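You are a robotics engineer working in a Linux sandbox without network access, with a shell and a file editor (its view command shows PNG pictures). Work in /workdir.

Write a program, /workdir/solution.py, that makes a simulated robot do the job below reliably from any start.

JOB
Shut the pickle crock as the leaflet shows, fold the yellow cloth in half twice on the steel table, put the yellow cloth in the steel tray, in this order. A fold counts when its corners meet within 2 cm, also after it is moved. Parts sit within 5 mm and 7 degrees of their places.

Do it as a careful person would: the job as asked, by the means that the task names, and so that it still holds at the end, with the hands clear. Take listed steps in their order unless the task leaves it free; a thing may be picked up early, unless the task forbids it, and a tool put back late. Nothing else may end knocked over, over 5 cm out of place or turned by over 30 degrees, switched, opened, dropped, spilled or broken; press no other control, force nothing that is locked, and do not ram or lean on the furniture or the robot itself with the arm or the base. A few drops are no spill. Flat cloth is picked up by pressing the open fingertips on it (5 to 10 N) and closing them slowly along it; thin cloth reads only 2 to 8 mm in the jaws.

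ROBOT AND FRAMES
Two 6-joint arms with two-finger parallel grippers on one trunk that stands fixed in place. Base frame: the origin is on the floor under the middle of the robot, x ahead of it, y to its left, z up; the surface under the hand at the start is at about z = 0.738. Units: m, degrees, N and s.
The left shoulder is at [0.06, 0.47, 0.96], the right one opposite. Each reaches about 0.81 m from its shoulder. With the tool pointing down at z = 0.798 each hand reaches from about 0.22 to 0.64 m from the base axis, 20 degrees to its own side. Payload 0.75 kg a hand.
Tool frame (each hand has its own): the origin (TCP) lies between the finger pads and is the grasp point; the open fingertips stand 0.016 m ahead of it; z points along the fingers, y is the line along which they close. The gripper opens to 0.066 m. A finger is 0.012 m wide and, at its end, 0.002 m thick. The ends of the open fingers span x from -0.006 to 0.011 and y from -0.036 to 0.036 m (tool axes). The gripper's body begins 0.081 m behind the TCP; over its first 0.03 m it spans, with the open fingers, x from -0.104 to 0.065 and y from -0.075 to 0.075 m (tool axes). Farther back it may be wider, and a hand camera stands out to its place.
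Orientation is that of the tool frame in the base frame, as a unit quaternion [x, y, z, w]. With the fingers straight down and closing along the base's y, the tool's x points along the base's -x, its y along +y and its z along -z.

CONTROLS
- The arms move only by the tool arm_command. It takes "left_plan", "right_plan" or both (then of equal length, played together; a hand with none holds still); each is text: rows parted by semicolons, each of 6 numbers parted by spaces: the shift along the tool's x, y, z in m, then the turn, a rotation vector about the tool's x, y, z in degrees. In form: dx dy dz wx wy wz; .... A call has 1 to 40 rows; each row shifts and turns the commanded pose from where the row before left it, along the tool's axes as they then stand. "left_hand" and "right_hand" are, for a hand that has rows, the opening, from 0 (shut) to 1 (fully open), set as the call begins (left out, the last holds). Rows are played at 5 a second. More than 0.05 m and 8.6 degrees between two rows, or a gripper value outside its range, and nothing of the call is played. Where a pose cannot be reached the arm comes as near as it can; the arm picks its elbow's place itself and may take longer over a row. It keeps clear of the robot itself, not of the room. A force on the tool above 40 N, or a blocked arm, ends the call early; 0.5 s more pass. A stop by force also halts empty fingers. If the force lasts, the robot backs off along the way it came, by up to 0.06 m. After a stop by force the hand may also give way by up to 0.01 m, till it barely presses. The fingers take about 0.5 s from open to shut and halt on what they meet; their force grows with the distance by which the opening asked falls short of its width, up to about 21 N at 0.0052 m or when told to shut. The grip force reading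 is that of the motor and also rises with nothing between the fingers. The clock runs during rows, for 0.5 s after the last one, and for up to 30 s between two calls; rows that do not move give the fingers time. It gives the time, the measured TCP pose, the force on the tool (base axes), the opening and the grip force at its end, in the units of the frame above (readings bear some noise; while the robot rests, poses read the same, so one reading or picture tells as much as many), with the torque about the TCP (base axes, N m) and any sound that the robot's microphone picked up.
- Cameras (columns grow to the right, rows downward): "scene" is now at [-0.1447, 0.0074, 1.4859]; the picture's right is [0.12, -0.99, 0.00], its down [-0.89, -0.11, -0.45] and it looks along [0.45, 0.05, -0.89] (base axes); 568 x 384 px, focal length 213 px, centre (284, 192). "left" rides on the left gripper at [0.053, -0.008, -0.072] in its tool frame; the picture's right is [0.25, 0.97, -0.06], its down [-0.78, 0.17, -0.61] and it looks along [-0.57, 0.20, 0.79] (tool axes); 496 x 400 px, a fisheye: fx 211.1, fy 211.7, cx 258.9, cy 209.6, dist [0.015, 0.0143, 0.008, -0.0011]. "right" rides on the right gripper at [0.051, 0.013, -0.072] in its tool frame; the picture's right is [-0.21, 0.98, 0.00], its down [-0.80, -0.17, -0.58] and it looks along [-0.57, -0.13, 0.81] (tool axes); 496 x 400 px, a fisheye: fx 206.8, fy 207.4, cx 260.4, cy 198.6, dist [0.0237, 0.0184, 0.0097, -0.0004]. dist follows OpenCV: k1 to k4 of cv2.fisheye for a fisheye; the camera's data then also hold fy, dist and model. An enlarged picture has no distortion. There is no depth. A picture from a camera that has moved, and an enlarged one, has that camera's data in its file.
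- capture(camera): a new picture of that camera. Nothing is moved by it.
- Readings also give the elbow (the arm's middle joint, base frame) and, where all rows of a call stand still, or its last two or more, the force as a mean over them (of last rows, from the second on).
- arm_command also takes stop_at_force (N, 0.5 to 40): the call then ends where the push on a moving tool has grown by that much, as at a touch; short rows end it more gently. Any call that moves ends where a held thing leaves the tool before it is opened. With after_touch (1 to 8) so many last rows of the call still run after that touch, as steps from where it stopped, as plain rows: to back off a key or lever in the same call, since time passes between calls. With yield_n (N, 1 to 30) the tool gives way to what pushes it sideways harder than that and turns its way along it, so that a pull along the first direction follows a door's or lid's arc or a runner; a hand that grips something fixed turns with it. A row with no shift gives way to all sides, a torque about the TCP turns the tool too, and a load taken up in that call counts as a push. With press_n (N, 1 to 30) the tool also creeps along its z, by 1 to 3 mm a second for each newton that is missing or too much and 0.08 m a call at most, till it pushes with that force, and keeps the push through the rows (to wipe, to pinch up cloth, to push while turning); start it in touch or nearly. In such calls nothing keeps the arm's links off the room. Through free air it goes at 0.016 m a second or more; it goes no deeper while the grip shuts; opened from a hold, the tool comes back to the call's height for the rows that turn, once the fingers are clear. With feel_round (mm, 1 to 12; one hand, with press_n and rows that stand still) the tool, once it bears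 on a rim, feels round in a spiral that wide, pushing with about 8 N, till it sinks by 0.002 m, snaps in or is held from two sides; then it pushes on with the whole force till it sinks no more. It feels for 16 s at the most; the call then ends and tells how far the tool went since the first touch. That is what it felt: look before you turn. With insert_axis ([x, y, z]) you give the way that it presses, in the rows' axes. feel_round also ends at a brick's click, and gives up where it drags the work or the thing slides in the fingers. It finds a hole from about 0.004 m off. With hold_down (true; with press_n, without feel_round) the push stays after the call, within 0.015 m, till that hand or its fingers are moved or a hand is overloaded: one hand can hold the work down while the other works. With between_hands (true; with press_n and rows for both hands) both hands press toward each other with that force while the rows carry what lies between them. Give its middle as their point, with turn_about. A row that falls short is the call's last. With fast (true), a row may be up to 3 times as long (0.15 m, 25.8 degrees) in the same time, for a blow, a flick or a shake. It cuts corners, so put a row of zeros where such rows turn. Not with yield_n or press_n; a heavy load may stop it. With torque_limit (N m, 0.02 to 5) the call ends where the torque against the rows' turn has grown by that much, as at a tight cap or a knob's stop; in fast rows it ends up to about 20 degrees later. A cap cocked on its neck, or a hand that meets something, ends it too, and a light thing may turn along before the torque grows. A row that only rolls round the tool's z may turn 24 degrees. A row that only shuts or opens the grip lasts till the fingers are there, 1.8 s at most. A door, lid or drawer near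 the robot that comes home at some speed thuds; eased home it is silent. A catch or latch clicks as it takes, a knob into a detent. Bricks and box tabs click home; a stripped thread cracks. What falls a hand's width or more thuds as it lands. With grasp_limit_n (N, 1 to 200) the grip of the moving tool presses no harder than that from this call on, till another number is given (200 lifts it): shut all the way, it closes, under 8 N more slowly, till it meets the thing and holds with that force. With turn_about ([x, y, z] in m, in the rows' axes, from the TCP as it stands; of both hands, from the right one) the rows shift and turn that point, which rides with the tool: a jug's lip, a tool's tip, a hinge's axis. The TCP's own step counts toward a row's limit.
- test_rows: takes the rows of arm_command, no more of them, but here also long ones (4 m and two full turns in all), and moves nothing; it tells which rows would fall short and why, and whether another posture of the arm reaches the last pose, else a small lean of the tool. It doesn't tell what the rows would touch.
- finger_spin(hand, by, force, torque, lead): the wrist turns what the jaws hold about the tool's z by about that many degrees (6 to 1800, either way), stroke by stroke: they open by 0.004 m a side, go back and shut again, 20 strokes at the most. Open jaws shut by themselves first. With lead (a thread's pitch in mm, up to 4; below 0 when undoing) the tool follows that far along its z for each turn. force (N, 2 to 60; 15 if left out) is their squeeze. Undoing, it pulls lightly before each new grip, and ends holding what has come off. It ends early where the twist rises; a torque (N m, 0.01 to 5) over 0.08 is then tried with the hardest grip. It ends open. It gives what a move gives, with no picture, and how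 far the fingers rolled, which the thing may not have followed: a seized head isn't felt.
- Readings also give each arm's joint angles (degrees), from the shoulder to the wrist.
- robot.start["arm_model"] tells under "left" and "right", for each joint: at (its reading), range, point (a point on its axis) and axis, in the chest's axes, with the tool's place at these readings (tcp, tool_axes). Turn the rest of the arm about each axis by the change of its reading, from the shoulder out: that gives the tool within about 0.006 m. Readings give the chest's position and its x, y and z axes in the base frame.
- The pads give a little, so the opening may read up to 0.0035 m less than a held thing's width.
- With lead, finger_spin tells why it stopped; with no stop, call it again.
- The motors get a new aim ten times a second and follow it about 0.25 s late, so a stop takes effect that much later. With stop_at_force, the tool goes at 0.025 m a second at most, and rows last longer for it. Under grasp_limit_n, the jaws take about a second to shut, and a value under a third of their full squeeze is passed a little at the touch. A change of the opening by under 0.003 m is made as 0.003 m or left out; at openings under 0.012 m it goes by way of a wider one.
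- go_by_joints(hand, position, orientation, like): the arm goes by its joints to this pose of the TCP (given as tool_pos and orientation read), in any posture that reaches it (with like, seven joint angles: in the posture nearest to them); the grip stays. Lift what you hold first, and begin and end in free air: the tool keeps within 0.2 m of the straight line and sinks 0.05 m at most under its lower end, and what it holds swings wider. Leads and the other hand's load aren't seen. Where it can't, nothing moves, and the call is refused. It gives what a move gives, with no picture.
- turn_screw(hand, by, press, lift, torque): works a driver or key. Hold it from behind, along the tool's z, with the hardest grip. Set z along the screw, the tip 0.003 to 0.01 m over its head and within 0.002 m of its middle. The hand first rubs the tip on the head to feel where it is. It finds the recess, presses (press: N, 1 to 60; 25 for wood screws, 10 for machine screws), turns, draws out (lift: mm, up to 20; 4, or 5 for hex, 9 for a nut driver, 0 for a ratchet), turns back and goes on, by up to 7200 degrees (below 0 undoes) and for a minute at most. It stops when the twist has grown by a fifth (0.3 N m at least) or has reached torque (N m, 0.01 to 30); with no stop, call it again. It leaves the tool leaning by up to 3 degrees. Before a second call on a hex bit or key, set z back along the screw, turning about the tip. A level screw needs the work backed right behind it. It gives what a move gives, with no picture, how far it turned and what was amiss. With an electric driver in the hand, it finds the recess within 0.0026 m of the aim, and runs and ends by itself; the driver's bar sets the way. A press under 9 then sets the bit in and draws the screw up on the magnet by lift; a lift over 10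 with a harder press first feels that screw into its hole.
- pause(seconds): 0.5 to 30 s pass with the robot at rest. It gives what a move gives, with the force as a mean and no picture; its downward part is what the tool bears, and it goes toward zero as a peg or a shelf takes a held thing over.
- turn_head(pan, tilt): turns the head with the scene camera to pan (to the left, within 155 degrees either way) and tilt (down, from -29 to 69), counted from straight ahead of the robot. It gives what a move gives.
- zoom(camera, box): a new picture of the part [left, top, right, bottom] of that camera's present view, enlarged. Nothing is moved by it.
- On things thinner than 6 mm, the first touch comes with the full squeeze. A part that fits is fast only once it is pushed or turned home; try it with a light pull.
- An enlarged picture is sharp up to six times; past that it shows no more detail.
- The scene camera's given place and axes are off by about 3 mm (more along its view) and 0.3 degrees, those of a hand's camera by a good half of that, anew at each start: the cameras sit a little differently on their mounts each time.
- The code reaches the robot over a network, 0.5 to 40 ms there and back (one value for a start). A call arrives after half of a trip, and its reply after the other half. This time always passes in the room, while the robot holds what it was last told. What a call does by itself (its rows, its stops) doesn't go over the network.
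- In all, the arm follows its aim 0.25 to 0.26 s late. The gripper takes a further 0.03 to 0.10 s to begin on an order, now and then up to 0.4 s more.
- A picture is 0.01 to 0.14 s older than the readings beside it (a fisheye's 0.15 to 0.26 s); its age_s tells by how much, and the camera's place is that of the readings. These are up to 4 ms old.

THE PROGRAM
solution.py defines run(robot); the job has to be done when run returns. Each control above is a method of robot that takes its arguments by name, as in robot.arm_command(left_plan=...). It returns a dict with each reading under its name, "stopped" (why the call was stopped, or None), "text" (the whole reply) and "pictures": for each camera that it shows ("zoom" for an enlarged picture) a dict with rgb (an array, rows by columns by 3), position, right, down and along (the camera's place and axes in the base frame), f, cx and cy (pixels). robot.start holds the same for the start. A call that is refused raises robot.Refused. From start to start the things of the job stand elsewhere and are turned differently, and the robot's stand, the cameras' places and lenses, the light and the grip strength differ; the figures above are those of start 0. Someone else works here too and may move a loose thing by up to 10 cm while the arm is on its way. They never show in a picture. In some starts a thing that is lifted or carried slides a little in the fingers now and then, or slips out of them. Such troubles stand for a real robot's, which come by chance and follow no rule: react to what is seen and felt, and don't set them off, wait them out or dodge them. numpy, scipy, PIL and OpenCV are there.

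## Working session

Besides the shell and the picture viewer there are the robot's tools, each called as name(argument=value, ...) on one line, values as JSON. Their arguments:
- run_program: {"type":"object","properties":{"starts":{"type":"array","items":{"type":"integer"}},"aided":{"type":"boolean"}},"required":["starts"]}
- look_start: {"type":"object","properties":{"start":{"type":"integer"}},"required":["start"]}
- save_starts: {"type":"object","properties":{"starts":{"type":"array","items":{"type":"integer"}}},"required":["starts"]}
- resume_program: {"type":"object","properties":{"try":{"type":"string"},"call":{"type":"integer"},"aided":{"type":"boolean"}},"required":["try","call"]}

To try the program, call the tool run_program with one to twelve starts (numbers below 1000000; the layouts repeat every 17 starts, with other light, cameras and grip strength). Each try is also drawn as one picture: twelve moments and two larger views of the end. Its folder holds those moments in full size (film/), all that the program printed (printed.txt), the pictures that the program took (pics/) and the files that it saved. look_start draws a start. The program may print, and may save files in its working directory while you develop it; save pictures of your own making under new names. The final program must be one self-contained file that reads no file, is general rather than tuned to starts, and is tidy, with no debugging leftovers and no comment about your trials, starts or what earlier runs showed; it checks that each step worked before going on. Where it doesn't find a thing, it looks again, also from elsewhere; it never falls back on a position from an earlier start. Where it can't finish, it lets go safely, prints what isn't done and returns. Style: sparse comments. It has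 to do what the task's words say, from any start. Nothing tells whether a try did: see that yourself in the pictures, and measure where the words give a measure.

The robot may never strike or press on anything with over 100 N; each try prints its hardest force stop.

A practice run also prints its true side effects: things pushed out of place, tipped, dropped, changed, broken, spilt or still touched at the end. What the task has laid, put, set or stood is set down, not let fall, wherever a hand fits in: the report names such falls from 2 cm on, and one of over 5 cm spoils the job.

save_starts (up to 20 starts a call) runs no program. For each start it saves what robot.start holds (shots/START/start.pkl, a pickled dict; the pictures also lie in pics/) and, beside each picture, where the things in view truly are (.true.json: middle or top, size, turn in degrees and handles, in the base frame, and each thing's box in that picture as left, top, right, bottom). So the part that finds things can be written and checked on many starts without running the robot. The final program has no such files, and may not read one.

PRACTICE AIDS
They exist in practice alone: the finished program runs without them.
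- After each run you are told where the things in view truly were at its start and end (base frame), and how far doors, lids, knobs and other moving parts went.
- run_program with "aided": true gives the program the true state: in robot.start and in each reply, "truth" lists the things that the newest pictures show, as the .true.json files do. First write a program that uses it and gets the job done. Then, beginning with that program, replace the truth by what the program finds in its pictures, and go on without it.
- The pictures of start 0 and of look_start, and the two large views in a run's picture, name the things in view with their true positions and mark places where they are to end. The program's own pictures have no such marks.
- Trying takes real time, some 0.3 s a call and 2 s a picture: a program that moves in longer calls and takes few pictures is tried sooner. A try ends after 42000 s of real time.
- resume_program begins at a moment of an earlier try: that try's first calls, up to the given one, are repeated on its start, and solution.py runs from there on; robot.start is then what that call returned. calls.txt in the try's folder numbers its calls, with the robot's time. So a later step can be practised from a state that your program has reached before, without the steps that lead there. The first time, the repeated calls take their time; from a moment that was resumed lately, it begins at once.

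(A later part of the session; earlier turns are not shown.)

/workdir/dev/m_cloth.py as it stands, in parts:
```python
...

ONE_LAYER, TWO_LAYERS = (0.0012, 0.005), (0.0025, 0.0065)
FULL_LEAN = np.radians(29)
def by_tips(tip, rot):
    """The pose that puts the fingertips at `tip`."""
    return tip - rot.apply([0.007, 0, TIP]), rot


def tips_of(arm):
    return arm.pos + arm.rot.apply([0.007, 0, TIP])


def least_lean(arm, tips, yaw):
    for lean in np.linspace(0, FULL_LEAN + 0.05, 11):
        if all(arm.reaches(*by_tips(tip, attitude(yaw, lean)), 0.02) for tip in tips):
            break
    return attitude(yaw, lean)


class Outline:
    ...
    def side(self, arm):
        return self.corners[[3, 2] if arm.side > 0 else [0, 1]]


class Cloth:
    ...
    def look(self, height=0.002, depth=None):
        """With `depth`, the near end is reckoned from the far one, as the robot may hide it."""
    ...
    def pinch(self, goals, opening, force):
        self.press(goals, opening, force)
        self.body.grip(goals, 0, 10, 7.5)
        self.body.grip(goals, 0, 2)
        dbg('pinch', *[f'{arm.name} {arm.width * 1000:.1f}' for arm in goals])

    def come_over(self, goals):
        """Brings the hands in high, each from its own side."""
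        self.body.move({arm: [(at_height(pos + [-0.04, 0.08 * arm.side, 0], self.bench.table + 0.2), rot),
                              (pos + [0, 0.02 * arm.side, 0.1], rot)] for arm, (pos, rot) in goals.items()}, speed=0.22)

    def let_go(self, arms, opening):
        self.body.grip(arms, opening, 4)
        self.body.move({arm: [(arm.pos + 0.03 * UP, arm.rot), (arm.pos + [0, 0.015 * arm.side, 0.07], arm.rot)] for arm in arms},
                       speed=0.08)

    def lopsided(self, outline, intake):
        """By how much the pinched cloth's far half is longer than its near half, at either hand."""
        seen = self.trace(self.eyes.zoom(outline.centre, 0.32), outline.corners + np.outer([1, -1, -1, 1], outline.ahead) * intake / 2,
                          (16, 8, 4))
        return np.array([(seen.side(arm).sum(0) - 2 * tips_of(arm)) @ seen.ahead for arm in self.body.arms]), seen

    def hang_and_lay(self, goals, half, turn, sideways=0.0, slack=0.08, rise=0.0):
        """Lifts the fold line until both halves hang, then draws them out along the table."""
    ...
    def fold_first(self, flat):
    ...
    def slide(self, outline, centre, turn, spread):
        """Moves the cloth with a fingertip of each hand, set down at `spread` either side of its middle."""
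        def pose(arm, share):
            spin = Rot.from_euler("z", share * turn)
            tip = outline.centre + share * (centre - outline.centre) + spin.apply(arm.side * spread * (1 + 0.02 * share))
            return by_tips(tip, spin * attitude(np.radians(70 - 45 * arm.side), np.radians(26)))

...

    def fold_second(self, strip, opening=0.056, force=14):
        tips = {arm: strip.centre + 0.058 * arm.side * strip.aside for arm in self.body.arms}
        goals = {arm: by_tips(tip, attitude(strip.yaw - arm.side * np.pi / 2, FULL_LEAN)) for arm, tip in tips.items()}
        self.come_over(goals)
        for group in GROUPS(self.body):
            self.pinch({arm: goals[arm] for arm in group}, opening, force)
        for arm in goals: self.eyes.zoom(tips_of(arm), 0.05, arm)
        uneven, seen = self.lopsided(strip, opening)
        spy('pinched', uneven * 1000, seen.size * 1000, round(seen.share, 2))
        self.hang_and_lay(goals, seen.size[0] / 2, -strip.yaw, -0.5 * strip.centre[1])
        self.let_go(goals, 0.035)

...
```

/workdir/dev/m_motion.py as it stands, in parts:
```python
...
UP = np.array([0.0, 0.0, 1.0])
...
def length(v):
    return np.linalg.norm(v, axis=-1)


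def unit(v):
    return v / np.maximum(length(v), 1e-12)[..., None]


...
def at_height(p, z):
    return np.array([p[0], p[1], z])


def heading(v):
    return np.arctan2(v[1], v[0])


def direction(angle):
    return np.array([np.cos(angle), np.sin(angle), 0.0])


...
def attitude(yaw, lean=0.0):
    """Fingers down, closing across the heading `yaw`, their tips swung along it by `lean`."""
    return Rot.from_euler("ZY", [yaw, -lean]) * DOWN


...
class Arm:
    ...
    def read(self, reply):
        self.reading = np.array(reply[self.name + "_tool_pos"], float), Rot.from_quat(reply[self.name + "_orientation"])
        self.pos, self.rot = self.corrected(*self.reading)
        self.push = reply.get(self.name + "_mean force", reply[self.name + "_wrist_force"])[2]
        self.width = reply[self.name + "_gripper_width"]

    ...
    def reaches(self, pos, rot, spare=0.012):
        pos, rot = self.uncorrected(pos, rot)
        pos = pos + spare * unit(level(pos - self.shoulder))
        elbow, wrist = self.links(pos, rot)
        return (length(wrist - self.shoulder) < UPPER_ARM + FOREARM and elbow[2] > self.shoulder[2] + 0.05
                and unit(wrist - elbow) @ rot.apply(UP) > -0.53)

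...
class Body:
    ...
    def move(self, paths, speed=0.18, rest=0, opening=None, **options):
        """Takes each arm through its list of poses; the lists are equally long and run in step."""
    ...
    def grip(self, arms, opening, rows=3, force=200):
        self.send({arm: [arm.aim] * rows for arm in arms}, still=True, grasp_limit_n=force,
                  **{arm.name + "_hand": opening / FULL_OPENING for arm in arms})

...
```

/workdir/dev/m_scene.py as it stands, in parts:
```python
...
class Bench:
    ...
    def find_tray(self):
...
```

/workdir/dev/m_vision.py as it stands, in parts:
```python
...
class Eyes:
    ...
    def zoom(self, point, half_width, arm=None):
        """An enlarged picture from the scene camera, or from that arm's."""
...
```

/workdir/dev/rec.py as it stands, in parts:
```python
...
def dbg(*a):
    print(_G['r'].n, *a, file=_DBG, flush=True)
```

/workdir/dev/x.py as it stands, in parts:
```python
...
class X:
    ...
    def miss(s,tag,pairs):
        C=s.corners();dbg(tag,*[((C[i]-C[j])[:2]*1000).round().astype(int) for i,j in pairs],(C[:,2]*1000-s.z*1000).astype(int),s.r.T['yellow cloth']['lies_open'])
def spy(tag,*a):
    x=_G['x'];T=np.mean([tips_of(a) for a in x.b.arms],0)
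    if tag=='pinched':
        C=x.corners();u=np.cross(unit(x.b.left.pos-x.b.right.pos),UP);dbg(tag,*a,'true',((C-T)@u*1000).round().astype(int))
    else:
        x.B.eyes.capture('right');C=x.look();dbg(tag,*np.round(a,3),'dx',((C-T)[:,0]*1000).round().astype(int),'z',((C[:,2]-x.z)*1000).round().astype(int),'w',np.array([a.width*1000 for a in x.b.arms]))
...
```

View /workdir/v/a.png

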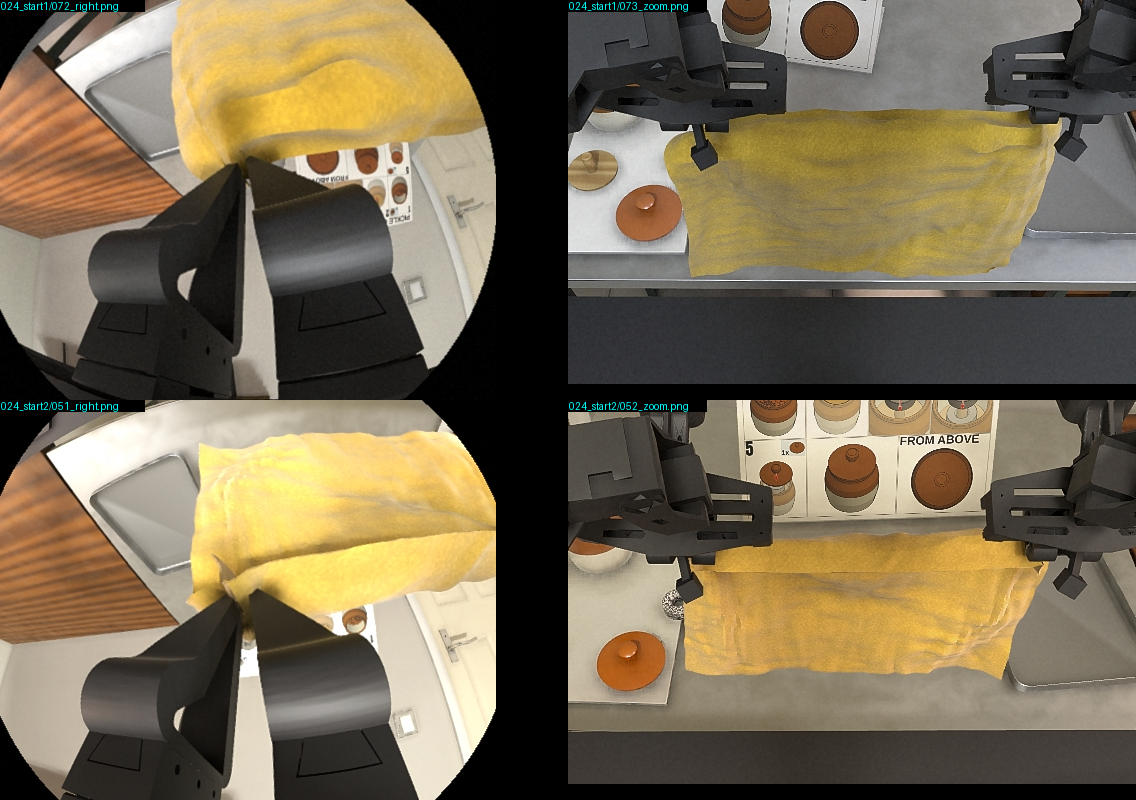

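```bash
cd /workdir/dev; sed -i 's/ONE_LAYER, TWO_LAYERS = (0.0012, 0.005)/ONE_LAYER, TWO_LAYERS = (0.0012, 0.0105)/' m_cloth.py
cat > t19.py <<'EOF'
def lay1(x,a,E,w,R,L,roll,slack=.08,tag=''):
    """hang at E-run*w, land moving along w, end at E"""
    b=x.b;run=L+slack;S=E-run*w;ax=np.cross(UP,w)
    def P(d,h,r):
        t=S+d*w+h*UP
        for rr in sorted(np.arange(-30,56,5),key=lambda q:abs(q-r)):
            p=by_tips(t,Rot.from_rotvec(ax*np.radians(rr))*R)
            if a.reaches(*p,.02): return p
        return by_tips(t,Rot.from_rotvec(ax*np.radians(45))*R)
    b.move({a:[P(0,L+.05,0)]},speed=.1,rest=4);C=x.look();T=tips_of(a);n=np.cross(UP,w)
    dbg('hang','w',((C-T)@w*1000).round().astype(int),'n',((C-T)@n*1000).round().astype(int),'z',((C-T)[:,2]*1000).round().astype(int),round(a.width*1000,1))
    b.move({a:[P(0,L+.012,0),P(.5*run,L-.018,roll/2),P(run-.04,.035,roll),P(run,.012,roll)]},speed=.08,rest=2)
    C=x.look();D=C-C[0];dbg('LAID',tag,roll,'w',(D@w*1000).round().astype(int),'n',(D@n*1000).round().astype(int))
def rehang(x,a,w,R,L):
    T=tips_of(a);x.b.move({a:[by_tips(T+.06*UP-.01*w,R),by_tips(T+(L+.05)*UP-.08*w,R)]},speed=.1)
def main(x):
    c=x.c;b=x.b;a=b.right;flat=c.look();tray,ty=x.B.find_tray();dbg('tray',(tray-x.off-x.r.T['cloth tray']['top'] if 'top' in x.r.T['cloth tray'] else tray)*1000,np.degrees(ty))
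    c.fold_first(flat);s=c.look(.004);x.miss('FOLD1',[(3,0),(2,1)])
    op,F,at={0:(.046,15,0),5:(.046,20,.005),7:(.052,15,.005),9:(.052,20,0),13:(.04,20,.005),11:(.046,15,-.005),14:(.046,20,-.005),6:(.046,20,0)}[x.sid]
    S=s.centre+at*s.ahead;R=least_lean(a,[S,S+.1*UP],s.yaw);G={a:by_tips(S,R)};c.come_over(G);c.pinch(G,op,F)
    C=x.look();T=tips_of(a);dbg(op,F,at,'w',((C-T)@s.aside*1000).round().astype(int),'n',((C-T)@s.ahead*1000).round().astype(int))
    L=.2-op/2;w=-s.aside;E=S+.2*w
    b.move({a:[by_tips(S+.1*UP,R),by_tips(S+L*UP+.02*w,Rot.from_rotvec(np.cross(UP,w)*.3)*R)]},speed=.1)
    lay1(x,a,E,w,R,L,40);rehang(x,a,w,R,L)
    lay1(x,a,E,w,R,L,0);rehang(x,a,w,R,L)
    w2=direction(ty);R2=Rot.from_euler('z',heading(w2)-heading(w))*R
    lay1(x,a,tray+.1*w2+.012*UP,w2,R2,L,20,tag='tray')
    c.let_go([a],.03);c.look(.01);x.miss('END',[(1,0),(2,0),(3,0)])
EOF
./mk t19.py
```

```text
(no output)
```

run_program(starts=[0,5,6,7,9,11,13,14], aided=true)

```text
start 0: the program ran to its end; ended at 133 s after 83 calls; force stops 0; side effects: none; picture: runs/025_start0/film.png
truly, at the start (base frame, m): wooden disc middle [0.398, 0.345, 0.767], turned -89.0 degrees; stone ring middle [0.528, 0.217, 0.755], turned -78.0 degrees; stone ring middle [0.599, 0.233, 0.752], turned -84.0 degrees; crock lid middle [0.32, 0.242, 0.767], turned -89.0 degrees; yellow cloth middle [0.428, -0.04, 0.739], its own corners [[0.29, 0.163, 0.739], [0.27, -0.233, 0.743], [0.568, -0.244, 0.739], [0.584, 0.153, 0.739]], 100% lying open; steel table top [0.585, -0.041, 0.738], turned -89.0 degrees; cloth tray top [0.464, -0.397, 0.742], turned -103.0 degrees; crock work board middle [0.423, 0.291, 0.742], turned -89.0 degrees; pickle crock middle [0.525,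 0.335, 0.796], turned -89.0 degrees
truly, at the end (base frame, m): wooden disc middle [0.398, 0.345, 0.767], turned -89.0 degrees; stone ring middle [0.528, 0.217, 0.755], turned -78.0 degrees; stone ring middle [0.599, 0.233, 0.752], turned -84.0 degrees; crock lid middle [0.32, 0.242, 0.767], turned -89.0 degrees; yellow cloth middle [0.465, -0.38, 0.749], its own corners [[0.349, -0.425, 0.744], [0.358, -0.402, 0.743], [0.351, -0.392, 0.744], [0.345, -0.405, 0.745]], 28% lying open; steel table top [0.585, -0.041, 0.738], turned -89.0 degrees; cloth tray top [0.464, -0.397, 0.742], turned -103.0 degrees; steel tray middle [0.464, -0.397, 0.749], turned -103.0 degrees; pickle crock middle [0.525, 0.335, 0.796], turned -89.0 degrees; crock work board middle [0.423, 0.291, 0.742], turned -89.0 degrees

start 5: the program ran to its end; ended at 141 s after 87 calls; force stops 0; side effects: none; picture: runs/025_start5/film.png
truly, at the start (base frame, m): wooden disc middle [0.353, 0.369, 0.775], turned -75.0 degrees; stone ring middle [0.469, 0.216, 0.763], turned -86.0 degrees; stone ring middle [0.568, 0.213, 0.763], turned -21.0 degrees; crock lid middle [0.326, 0.231, 0.775], turned -86.0 degrees; yellow cloth middle [0.465, -0.062, 0.747], its own corners [[0.312, 0.13, 0.747], [0.324, -0.267, 0.751], [0.622, -0.254, 0.747], [0.606, 0.143, 0.748]], 100% lying open; steel table top [0.605, -0.038, 0.746], turned -86.0 degrees; cloth tray top [0.458, -0.4, 0.75], turned -92.0 degrees; crock work board middle [0.426, 0.285, 0.75], turned -86.0 degrees; pickle crock middle [0.526, 0.334, 0.804], turned -86.0 degrees; pickle crock leaflet middle [0.733, -0.114, 0.879], turned -83.0 degrees
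truly, at the end (base frame, m): wooden disc middle [0.353, 0.369, 0.775], turned -75.0 degrees; stone ring middle [0.469, 0.216, 0.763], turned -86.0 degrees; stone ring middle [0.568, 0.213, 0.763], turned -21.0 degrees; crock lid middle [0.326, 0.231, 0.775], turned -86.0 degrees; yellow cloth middle [0.477, -0.382, 0.758], its own corners [[0.362, -0.439, 0.752], [0.41, -0.424, 0.751], [0.375, -0.422, 0.751], [0.362, -0.43, 0.751]], 27% lying open; steel table top [0.605, -0.038, 0.746], turned -86.0 degrees; cloth tray top [0.458, -0.4, 0.75], turned -92.0 degrees; steel tray middle [0.458, -0.4, 0.757], turned -92.0 degrees; pickle crock middle [0.526, 0.334, 0.804], turned -86.0 degrees; crock work board middle [0.426, 0.285, 0.75], turned -86.0 degrees

start 6: the program ran to its end; ended at 136 s after 85 calls; force stops 0; side effects: none; picture: runs/025_start6/film.png
truly, at the start (base frame, m): wooden disc middle [0.354, 0.387, 0.771], turned -78.0 degrees; stone ring middle [0.524, 0.215, 0.76], turned -93.0 degrees; stone ring middle [0.597, 0.224, 0.76], turned -164.0 degrees; crock lid middle [0.369, 0.231, 0.772], turned -84.0 degrees; yellow cloth middle [0.543, -0.055, 0.744], its own corners [[0.38, 0.129, 0.744], [0.412, -0.267, 0.748], [0.709, -0.239, 0.744], [0.676, 0.15, 0.744]], 100% lying open; steel table top [0.655, -0.031, 0.743], turned -84.0 degrees; cloth tray top [0.577, -0.367, 0.747], turned -89.0 degrees; crock work board middle [0.468, 0.287, 0.747], turned -84.0 degrees; pickle crock middle [0.566, 0.339, 0.801], turned -84.0 degrees
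truly, at the end (base frame, m): wooden disc middle [0.354, 0.387, 0.771], turned -78.0 degrees; stone ring middle [0.524, 0.215, 0.76], turned -93.0 degrees; stone ring middle [0.597, 0.224, 0.76], turned -164.0 degrees; crock lid middle [0.369, 0.231, 0.772], turned -84.0 degrees; yellow cloth middle [0.588, -0.337, 0.755], its own corners [[0.502, -0.416, 0.748], [0.513, -0.399, 0.748], [0.499, -0.402, 0.748], [0.49, -0.387, 0.748]], 22% lying open; steel table top [0.655, -0.031, 0.743], turned -84.0 degrees; cloth tray top [0.574, -0.368, 0.747], turned -88.0 degrees; pickle crock middle [0.566, 0.339, 0.801], turned -84.0 degrees; steel tray middle [0.574, -0.368, 0.754], turned -88.0 degrees; crock work board middle [0.468, 0.287, 0.747], turned -84.0 degrees

start 7: the program ran to its end; ended at 163 s after 99 calls; force stops 0; side effects: none; picture: runs/025_start7/film.png
truly, at the start (base frame, m): wooden disc middle [0.34, 0.374, 0.763], turned -16.0 degrees; stone ring middle [0.484, 0.213, 0.751], turned -84.0 degrees; stone ring middle [0.572, 0.192, 0.751], turned -179.0 degrees; crock lid middle [0.357, 0.229, 0.763], turned -85.0 degrees; yellow cloth middle [0.496, -0.047, 0.736], its own corners [[0.332, 0.136, 0.736], [0.366, -0.259, 0.739], [0.663, -0.231, 0.736], [0.626, 0.165, 0.736]], 100% lying open; steel table top [0.641, -0.035, 0.735], turned -85.0 degrees; cloth tray top [0.502, -0.391, 0.739], turned -77.0 degrees; crock work board middle [0.456, 0.285, 0.739], turned -85.0 degrees; pickle crock middle [0.555, 0.336, 0.792], turned -85.0 degrees
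truly, at the end (base frame, m): wooden disc middle [0.34, 0.374, 0.763], turned -16.0 degrees; stone ring middle [0.484, 0.213, 0.751], turned -84.0 degrees; stone ring middle [0.572, 0.192, 0.751], turned -179.0 degrees; crock lid middle [0.357, 0.229, 0.763], turned -85.0 degrees; yellow cloth middle [0.515, -0.362, 0.746], its own corners [[0.437, -0.452, 0.74], [0.445, -0.43, 0.74], [0.421, -0.412, 0.74], [0.41, -0.417, 0.74]], 24% lying open; steel table top [0.641, -0.035, 0.735], turned -85.0 degrees; cloth tray top [0.502, -0.391, 0.739], turned -77.0 degrees; steel tray middle [0.502, -0.391, 0.746], turned -77.0 degrees; pickle crock middle [0.555, 0.336, 0.792], turned -85.0 degrees; crock work board middle [0.456, 0.285, 0.739], turned -85.0 degrees

start 9: the program ran to its end; ended at 134 s after 83 calls; force stops 0; side effects: none; picture: runs/025_start9/film.png
truly, at the start (base frame, m): wooden disc middle [0.426, 0.297, 0.767], turned -110.0 degrees; stone ring middle [0.441, 0.129, 0.755], turned -9.0 degrees; stone ring middle [0.627, 0.124, 0.751], turned 57.0 degrees; crock lid middle [0.338, 0.17, 0.767], turned -95.0 degrees; yellow cloth middle [0.425, -0.126, 0.739], its own corners [[0.296, 0.083, 0.739], [0.258, -0.312, 0.743], [0.555, -0.337, 0.739], [0.59, 0.059, 0.74]], 100% lying open; steel table top [0.569, -0.141, 0.738], turned -95.0 degrees; cloth tray top [0.423, -0.456, 0.742], turned -94.0 degrees; crock work board middle [0.446, 0.207, 0.742], turned -95.0 degrees; pickle crock middle [0.552, 0.239, 0.796], turned -95.0 degrees; steel tray middle [0.423, -0.456, 0.749], turned -94.0 degrees; pickle crock leaflet middle [0.761, -0.095, 0.871], turned -95.0 degrees
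truly, at the end (base frame, m): wooden disc middle [0.426, 0.297, 0.767], turned -110.0 degrees; stone ring middle [0.441, 0.129, 0.755], turned -9.0 degrees; stone ring middle [0.627, 0.124, 0.751], turned 57.0 degrees; crock lid middle [0.338, 0.17, 0.767], turned -95.0 degrees; yellow cloth middle [0.415, -0.44, 0.748], its own corners [[0.307, -0.483, 0.748], [0.313, -0.493, 0.743], [0.313, -0.498, 0.746], [0.303, -0.455, 0.747]], 26% lying open; steel table top [0.569, -0.141, 0.738], turned -95.0 degrees; cloth tray top [0.423, -0.456, 0.742], turned -94.0 degrees; steel tray middle [0.423, -0.456, 0.749], turned -94.0 degrees

start 11: the program ran to its end; ended at 138 s after 85 calls; force stops 0; side effects: none; picture: runs/025_start11/film.png
truly, at the start (base frame, m): wooden disc middle [0.419, 0.402, 0.776], turned -52.0 degrees; stone ring middle [0.464, 0.201, 0.764], turned -52.0 degrees; stone ring middle [0.698, 0.21, 0.756], turned 47.0 degrees; crock lid middle [0.37, 0.258, 0.776], turned -94.0 degrees; yellow cloth middle [0.448, -0.043, 0.749], its own corners [[0.315, 0.163, 0.749], [0.285, -0.232, 0.752], [0.582, -0.251, 0.749], [0.609, 0.146, 0.749]], 100% lying open; steel table top [0.607, -0.048, 0.748], turned -94.0 degrees; cloth tray top [0.466, -0.378, 0.752], turned -105.0 degrees; steel tray middle [0.466, -0.378, 0.759], turned -105.0 degrees; crock work board middle [0.477, 0.297, 0.752], turned -94.0 degrees
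truly, at the end (base frame, m): wooden disc middle [0.419, 0.402, 0.776], turned -52.0 degrees; stone ring middle [0.464, 0.201, 0.764], turned -52.0 degrees; stone ring middle [0.698, 0.21, 0.756], turned 47.0 degrees; crock lid middle [0.37, 0.258, 0.776], turned -94.0 degrees; yellow cloth middle [0.472, -0.35, 0.759], its own corners [[0.354, -0.4, 0.753], [0.378, -0.385, 0.753], [0.355, -0.333, 0.753], [0.352, -0.352, 0.766]], 29% lying open; steel table top [0.607, -0.048, 0.748], turned -94.0 degrees; cloth tray top [0.464, -0.384, 0.752], turned -103.0 degrees; steel tray middle [0.464, -0.384, 0.759], turned -103.0 degrees; crock work board middle [0.477, 0.297, 0.752], turned -94.0 degrees; pickle crock middle [0.583, 0.332, 0.805], turned -94.0 degrees

start 13: the program ran to its end; ended at 134 s after 82 calls; force stops 0; side effects: none; picture: runs/025_start13/film.png
truly, at the start (base frame, m): wooden disc middle [0.327, 0.364, 0.776], turned 174.0 degrees; stone ring middle [0.47, 0.175, 0.764], turned 171.0 degrees; stone ring middle [0.6, 0.15, 0.756], turned -88.0 degrees; crock lid middle [0.292, 0.224, 0.776], turned -88.0 degrees; yellow cloth middle [0.404, -0.069, 0.748], its own corners [[0.25, 0.122, 0.748], [0.263, -0.275, 0.752], [0.561, -0.261, 0.748], [0.544, 0.136, 0.748]], 100% lying open; steel table top [0.562, -0.053, 0.747], turned -88.0 degrees; cloth tray top [0.453, -0.405, 0.751], turned -96.0 degrees; crock work board middle [0.394, 0.275, 0.751], turned -88.0 degrees; pickle crock middle [0.495, 0.321, 0.805], turned -88.0 degrees
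truly, at the end (base frame, m): wooden disc middle [0.327, 0.364, 0.776], turned 174.0 degrees; stone ring middle [0.47, 0.175, 0.764], turned 171.0 degrees; stone ring middle [0.6, 0.15, 0.756], turned -88.0 degrees; crock lid middle [0.292, 0.224, 0.776], turned -88.0 degrees; yellow cloth middle [0.438, -0.384, 0.763], its own corners [[0.358, -0.443, 0.752], [0.403, -0.458, 0.752], [0.333, -0.273, 0.76], [0.3, -0.388, 0.767]], 29% lying open; steel table top [0.562, -0.053, 0.747], turned -88.0 degrees; cloth tray top [0.453, -0.405, 0.751], turned -96.0 degrees; steel tray middle [0.453, -0.405, 0.758], turned -96.0 degrees; pickle crock middle [0.495, 0.321, 0.805], turned -88.0 degrees; crock work board middle [0.394, 0.275, 0.751], turned -88.0 degrees

start 14: the program ran to its end; ended at 138 s after 86 calls; force stops 0; side effects: none; picture: runs/025_start14/film.png
truly, at the start (base frame, m): wooden disc middle [0.376, 0.424, 0.762], turned -57.0 degrees; stone ring middle [0.636, 0.227, 0.742], turned 176.0 degrees; stone ring middle [0.467, 0.24, 0.75], turned 176.0 degrees; crock lid middle [0.315, 0.282, 0.762], turned -93.0 degrees; yellow cloth middle [0.383, -0.01, 0.734], its own corners [[0.251, 0.197, 0.734], [0.22, -0.198, 0.738], [0.517, -0.218, 0.734], [0.545, 0.178, 0.735]], 100% lying open; steel table top [0.558, -0.02, 0.734], turned -93.0 degrees; cloth tray top [0.372, -0.345, 0.737], turned -84.0 degrees; pickle crock middle [0.527, 0.359, 0.791], turned -93.0 degrees; crock work board middle [0.422, 0.323, 0.737], turned -93.0 degrees; steel tray middle [0.372, -0.345, 0.744], turned -84.0 degrees; pickle crock leaflet middle [0.743, -0.065, 0.866], turned -84.0 degrees
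truly, at the end (base frame, m): wooden disc middle [0.376, 0.424, 0.762], turned -57.0 degrees; stone ring middle [0.636, 0.227, 0.742], turned 176.0 degrees; stone ring middle [0.467, 0.24, 0.75], turned 176.0 degrees; crock lid middle [0.315, 0.282, 0.762], turned -93.0 degrees; yellow cloth middle [0.344, -0.325, 0.747], its own corners [[0.288, -0.389, 0.739], [0.295, -0.391, 0.738], [0.233, -0.228, 0.734], [0.219, -0.343, 0.768]], 28% lying open; steel table top [0.558, -0.02, 0.734], turned -93.0 degrees; cloth tray top [0.372, -0.345, 0.737], turned -84.0 degrees; steel tray middle [0.372, -0.345, 0.744], turned -84.0 degrees; pickle crock middle [0.527, 0.359, 0.791], turned -93.0 degrees; crock work board middle [0.422, 0.323, 0.737], turned -93.0 degrees
```

```bash
cd /workdir/dev; for s in 0 5 6 7 9 11 13 14; do ./dd 25 $s | sed -n '1p;/^[0-9]* tray/p;/FOLD1/,$p' | grep -v "^ \|look" | cut -c1-140; done
```

```text
== 0
27 tray [-9.6  3.2 -4. ] -13.100648317122438
50 FOLD1 [7 3] [6 1] [2 8 1 1] 0.51
62 pinch right 4.1
63 0.046 15 0 w [ 178 -184 -183  180] n [-70 -74 -68 -63]
66 hang w [-29   8  -2 -22] n [-54 -38 -31 -38] z [-188 -198 -199 -198] 3.8
68 LAID  40 w [ 0  9  0 -5] n [ 0 15 26 11]
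71 hang w [-24  -8 -15 -21] n [-53 -36 -29 -35] z [-189 -196 -200 -199] 3.5
73 LAID  0 w [ 0 15  4 -1] n [ 0 16 26  9]
76 hang w [-17   6   2 -12] n [-52 -24 -16 -24] z [-189 -194 -201 -201] 3.5
78 LAID tray 20 w [ 0  6 -3 -6] n [ 0 25 33 19]
83 END [ 9 23] [ 2 33] [-4 20] [6 5 6 7] 0.28
== 5
27 tray [ 1.7  1.5 -4. ] -1.7569641563818408
54 FOLD1 [5 4] [3 2] [2 8 1 1] 0.51
66 pinch right 8.7
67 0.046 20 0.005 w [ 187 -184 -183  190] n [-62 -51 -49 -58]
70 hang w [-48  16   6 -52] n [-36 -28 -28 -28] z [-184 -188 -192 -187] 3.8
72 LAID  40 w [ 0 21 12  5] n [ 0  3 10  0]
75 hang w [-58   9  -4 -63] n [-41 -27 -26 -29] z [-182 -186 -191 -183] 3.8
77 LAID  0 w [ 0 45 16  1] n [ 0 16 13  8]
80 hang w [-30  19   9 -41] n [-35  -7 -16 -24] z [-190 -172 -191 -189] 3.4
82 LAID tray 20 w [ 0 48 12  0] n [ 0 15 17  8]
87 END [48 15] [13 17] [0 9] [6 5 5 5] 0.27
== 6
27 tray [ 4.1 -1.5 -4. ] 1.5333322817255943
51 FOLD1 [7 1] [3 0] [2 5 1 1] 0.51
64 pinch right 3.7
65 0.046 20 0 w [ 180 -179 -180  182] n [-70 -66 -64 -64]
68 hang w [-15   1  -4 -12] n [-57 -40 -57 -59] z [-185 -194 -187 -185] 3.4
70 LAID  40 w [ 0 22  8  3] n [0 9 4 4]
73 hang w [-21  -5  -9 -14] n [-44 -35 -45 -46] z [-186 -189 -193 -190] 3.1
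75 LAID  0 w [ 0 38 10  5] n [ 0 20  2  4]
78 hang w [-20  -8 -13 -26] n [-26  -8 -23 -17] z [-194 -180 -197 -199] 3.1
80 LAID tray 20 w [  0  10  -3 -12] n [ 0 18 14 28]
85 END [11 17] [-3 14] [-12  29] [5 5 5 5] 0.22
== 7
27 tray [ 2.6 -0.7 -4. ] 13.364533207016759
68 FOLD1 [3 3] [3 1] [2 4 1 1] 0.51
78 pinch right 4.4
79 0.052 15 0.005 w [ 181 -183 -182  184] n [-70 -69 -66 -67]
82 hang w [-16  -8 -24 -34] n [-32 -10  -6  -9] z [-195 -200 -206 -205] 3.6
84 LAID  40 w [  0  38  28 -13] n [ 0 27 30 33]
87 hang w [-16  -5 -30 -43] n [-26   1   1  -8] z [-195 -184 -199 -205] 3.6
89 LAID  0 w [  0  49   4 -13] n [ 0 22 41 36]
92 hang w [ -6   5 -15 -25] n [-30   0   2  -2] z [-200 -185 -201 -213] 3.6
94 LAID tray 20 w [  0  12  -6 -18] n [ 0 19 43 40]
99 END [ 8 22] [-16  40] [-27  35] [5 5 5 5] 0.24
== 9
27 tray [-13.2  -4.8  -4. ] -4.139699901992805
50 FOLD1 [8 2] [ 6 -1] [2 7 1 1] 0.51
62 pinch right 3.8
63 0.052 20 0 w [ 177 -181 -181  180] n [-78 -75 -68 -70]
66 hang w [ -5  14  -2 -20] n [-45 -56 -71 -23] z [-192 -190 -177 -198] 3.5
68 LAID  40 w [ 0 38 21 -3] n [  0   1 -22  25]
71 hang w [ -7  14   7 -31] n [-31 -23 -45 -15] z [-192 -183 -193 -198] 3.2
73 LAID  0 w [ 0 35 16 -7] n [  0   7 -10  26]
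76 hang w [-13  17  11 -34] n [-23 -20 -41  -7] z [-196 -185 -193 -198] 3.2
78 LAID tray 20 w [ 0  8  7 -5] n [  0  -9 -15  28]
83 END [  6 -10] [  6 -15] [-4 28] [10  5  8  9] 0.26
== 11
27 tray [-11.2   3.7  -4. ] -14.327235244316036
53 FOLD1 [6 4] [4 1] [2 7 1 1] 0.51
64 pinch right 8.6
65 0.046 15 -0.005 w [ 188 -180 -184  191] n [-45 -63 -59 -39]
68 hang w [-12  21  12 -14] n [-50  -6  -2 -16] z [-185 -192 -205 -204] 2.0
70 LAID  40 w [  0  10  -3 -10] n [ 0 28 51 31]
73 hang w [ -9  18   2 -10] n [-46 -11   7 -11] z [-187 -191 -203 -203] 2.0
75 LAID  0 w [ 0 24 18 -3] n [ 0 17 45 25]
78 hang w [-2 26 22 -2] n [-52 -19  14  -3] z [-184 -182 -200 -201] 2.0
80 LAID tray 20 w [  0  24 -12 -11] n [ 0 20 65 45]
85 END [24 15] [ 1 67] [-2 48] [ 5  5  5 18] 0.29
== 13
27 tray [ 3.6 -1.5 -4. ] -5.83625786857982
51 FOLD1 [4 3] [4 1] [2 7 1 1] 0.51
61 pinch right 4.0
62 0.04 20 0.005 w [ 179 -179 -178  182] n [-82 -76 -72 -79]
65 hang w [-23  19  19 -24] n [-47 -71 -78 -48] z [-186 -185 -178 -201] 2.8
67 LAID  40 w [  0  29  27 -11] n [  0 -27 -31   9]
70 hang w [-46   7  24 -10] n [-45 -39  -6  35] z [-188 -195 -226 -226] 2.0
72 LAID  0 w [ 0 39 57 -8] n [  0  27  83 107]
75 hang w [-18  11  19 -50] n [-33 -34  99  51] z [-195 -178 -235 -235] 2.0
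77 LAID tray 20 w [  0  46 -41 -64] n [  0 -10 167  48]
82 END [ 45 -15] [-25 170] [-58  55] [ 5  5 13 20] 0.29
== 14
27 tray [ 4.3 -2.2 -4. ] 6.022267586057226
50 FOLD1 [-15  -7] [ 6 -7] [3 5 1 1] 0.51
65 pinch right 7.7
66 0.046 20 -0.005 w [ 182 -171 -179  178] n [-52 -74 -68 -68]
69 hang w [ -2  11   3 -41] n [-45 -57 -52 -66] z [-164 -177 -177 -166] 2.5
71 LAID  40 w [ 0 12  3 10] n [  0  -6  -3 -29]
74 hang w [-19  28  25   6] n [-24 -46 -56 -48] z [-171 -179 -179 -195] 2.0
76 LAID  0 w [  0  12  -5 -14] n [ 0  2 -2 15]
79 hang w [-18  14  17 -13] n [-33 -26 144  73] z [-188 -188 -231 -231] 2.0
81 LAID tray 20 w [  0   8 -37 -63] n [  0  -3 166  53]
86 END [ 7 -2] [-55 161] [-69  46] [ 6  5  1 35] 0.28
```

```bash
cd /workdir/dev
python - <<'EOF'
p='/workdir/dev/m_cloth.py';s=open(p).read()
a=s.index('    def fold_second')
s=s[:a]+'''    def fold_second(self, strip, opening=0.056, force=14, bias=0.005, again=0):
        middles = {arm: strip.side(arm).mean(0) for arm in self.body.arms}
        aside = unit(middles[self.body.left] - middles[self.body.right])
        yaw = heading(aside) - np.pi / 2
        tips = {arm: strip.centre + 0.058 * arm.side * aside - bias * strip.ahead for arm in self.body.arms}
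        goals = {arm: by_tips(tip, attitude(yaw - arm.side * np.pi / 2, FULL_LEAN)) for arm, tip in tips.items()}
        self.come_over(goals)
        self.pinch(goals, opening, force)
        if again:
            self.body.move({arm: [(pos + 0.012 * UP, rot)] for arm, (pos, rot) in goals.items()}, rest=2)
            self.body.grip(goals, again)
            self.pinch(goals, again, force)
        for arm in goals: self.eyes.zoom(tips_of(arm), 0.05, arm)
        uneven, seen = self.lopsided(strip, opening + again / 2)
        spy('pinched', uneven * 1000, seen.size * 1000, round(seen.share, 2), round(np.degrees(yaw), 1))
        self.hang_and_lay(goals, seen.size[0] / 2, -yaw, -0.5 * strip.centre[1])
        self.let_go(goals, 0.035)

    def spread_out(self, flat, end):
        """Hangs the cloth up by its near (-1) or far (1) edge, so that it falls open, and lays it down again."""
        tips = {arm: flat.side(arm)[max(end, 0)] - 0.03 * end * flat.ahead - 0.025 * arm.side * flat.aside for arm in self.body.arms}
        goals = {arm: by_tips(tip, attitude(flat.yaw - arm.side * np.pi / 2, FULL_LEAN)) for arm, tip in tips.items()}
        self.come_over(goals)
        self.pinch(goals, 0.04, 11)
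        if all(arm.width > ONE_LAYER[0] for arm in goals):
            self.hang_and_lay(goals, flat.size[0] - 0.045, -flat.yaw, slack=0.06, rise=-0.4 * end)
        self.let_go(goals, 0.04)

    def drag_into(self, packet, tray, yaw, opening=0.056, force=12, roll=0.08, lift=0.045):
        arm = self.body.right
        tip = at_height(packet.side(arm).mean(0) + (opening / 2 - 0.008) * packet.aside, self.bench.table + 0.004)
        rot = least_lean(arm, [tip, tip + 0.1 * UP], packet.yaw)
        goals = {arm: by_tips(tip, Rot.from_rotvec(roll * packet.ahead) * rot)}
        self.come_over(goals)
        self.pinch(goals, opening, force)
        self.eyes.zoom(tips_of(arm), 0.06, arm)
        spy('grasp')
        aside = direction(yaw + np.pi / 2)
        end = tray - (packet.size[1] / 2 - opening / 2 - 0.005) * aside
        self.body.move({arm: [by_tips(tip - 0.03 * packet.aside + lift * UP, rot), by_tips(tray + 0.11 * aside + lift * UP, attitude(yaw)),
                              by_tips(tray + 0.04 * aside + lift * UP, attitude(yaw))]}, speed=0.06)
        spy('rim')
        self.body.move({arm: [by_tips(end + 0.015 * UP, attitude(yaw))]}, speed=0.06, rest=2)
        self.let_go(goals, 0.04)
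'''
s=s.replace("np.radians(70 - 45 * arm.side), np.radians(26)","np.radians(75 - 40 * arm.side), FULL_LEAN")
open(p,'w').write(s)
EOF
cat > t18.py <<'EOF'
def main(x):
    c=x.c;flat=c.look();tray=x.B.find_tray()
    f2,dr={0:((.05,18,.005),(.056,12,.08)),3:((.05,18,.005),(.064,15,.06)),4:((.036,16,.005,.03),(.045,12,.1)),9:((.036,16,.005,.03),(.056,12,.04)),
           13:((.036,16,.005,.036),(.056,18,.08)),5:((.05,24,.005),(.056,12,.12)),7:((.056,24,.005),(.045,18,.08)),1:((.05,18,.005),(.056,12,.08)),2:((.04,16,.005,.026),(.056,12,.08))}[x.sid]
    for k in range(2):
        gaps=[length(flat.rim-q).min() for q in flat.corners]
        if max(gaps)>.02: c.spread_out(flat,1 if np.argmax(gaps) in (0,3) else -1);flat=c.look();x.miss('SPREAD',[])
    assert flat.size[0]>.285
    c.fold_first(flat);strip=c.look(.004);x.miss('FOLD1',[(3,0),(2,1)])
    c.slide(strip,np.array([np.clip(x.B.near_edge+.185,.395,.455),np.clip(.5*flat.centre[1],-.02,.03),strip.centre[2]]),-np.pi/2-.05-strip.yaw,.095*strip.aside-.04*strip.ahead)
    strip=c.look(.004,flat.size[1]);x.miss('TURNED',[(3,0),(2,1)])
    c.fold_second(strip,*f2);p=c.look(.008);x.miss(f'FOLD2 {f2}',[(1,0),(2,0),(3,0)])
    c.drag_into(p,*tray,*dr);c.look(.012);x.miss(f'TRAY {dr}',[(1,0),(2,0),(3,0)])
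EOF
./mk t18.py
```

```text
(no output)
```

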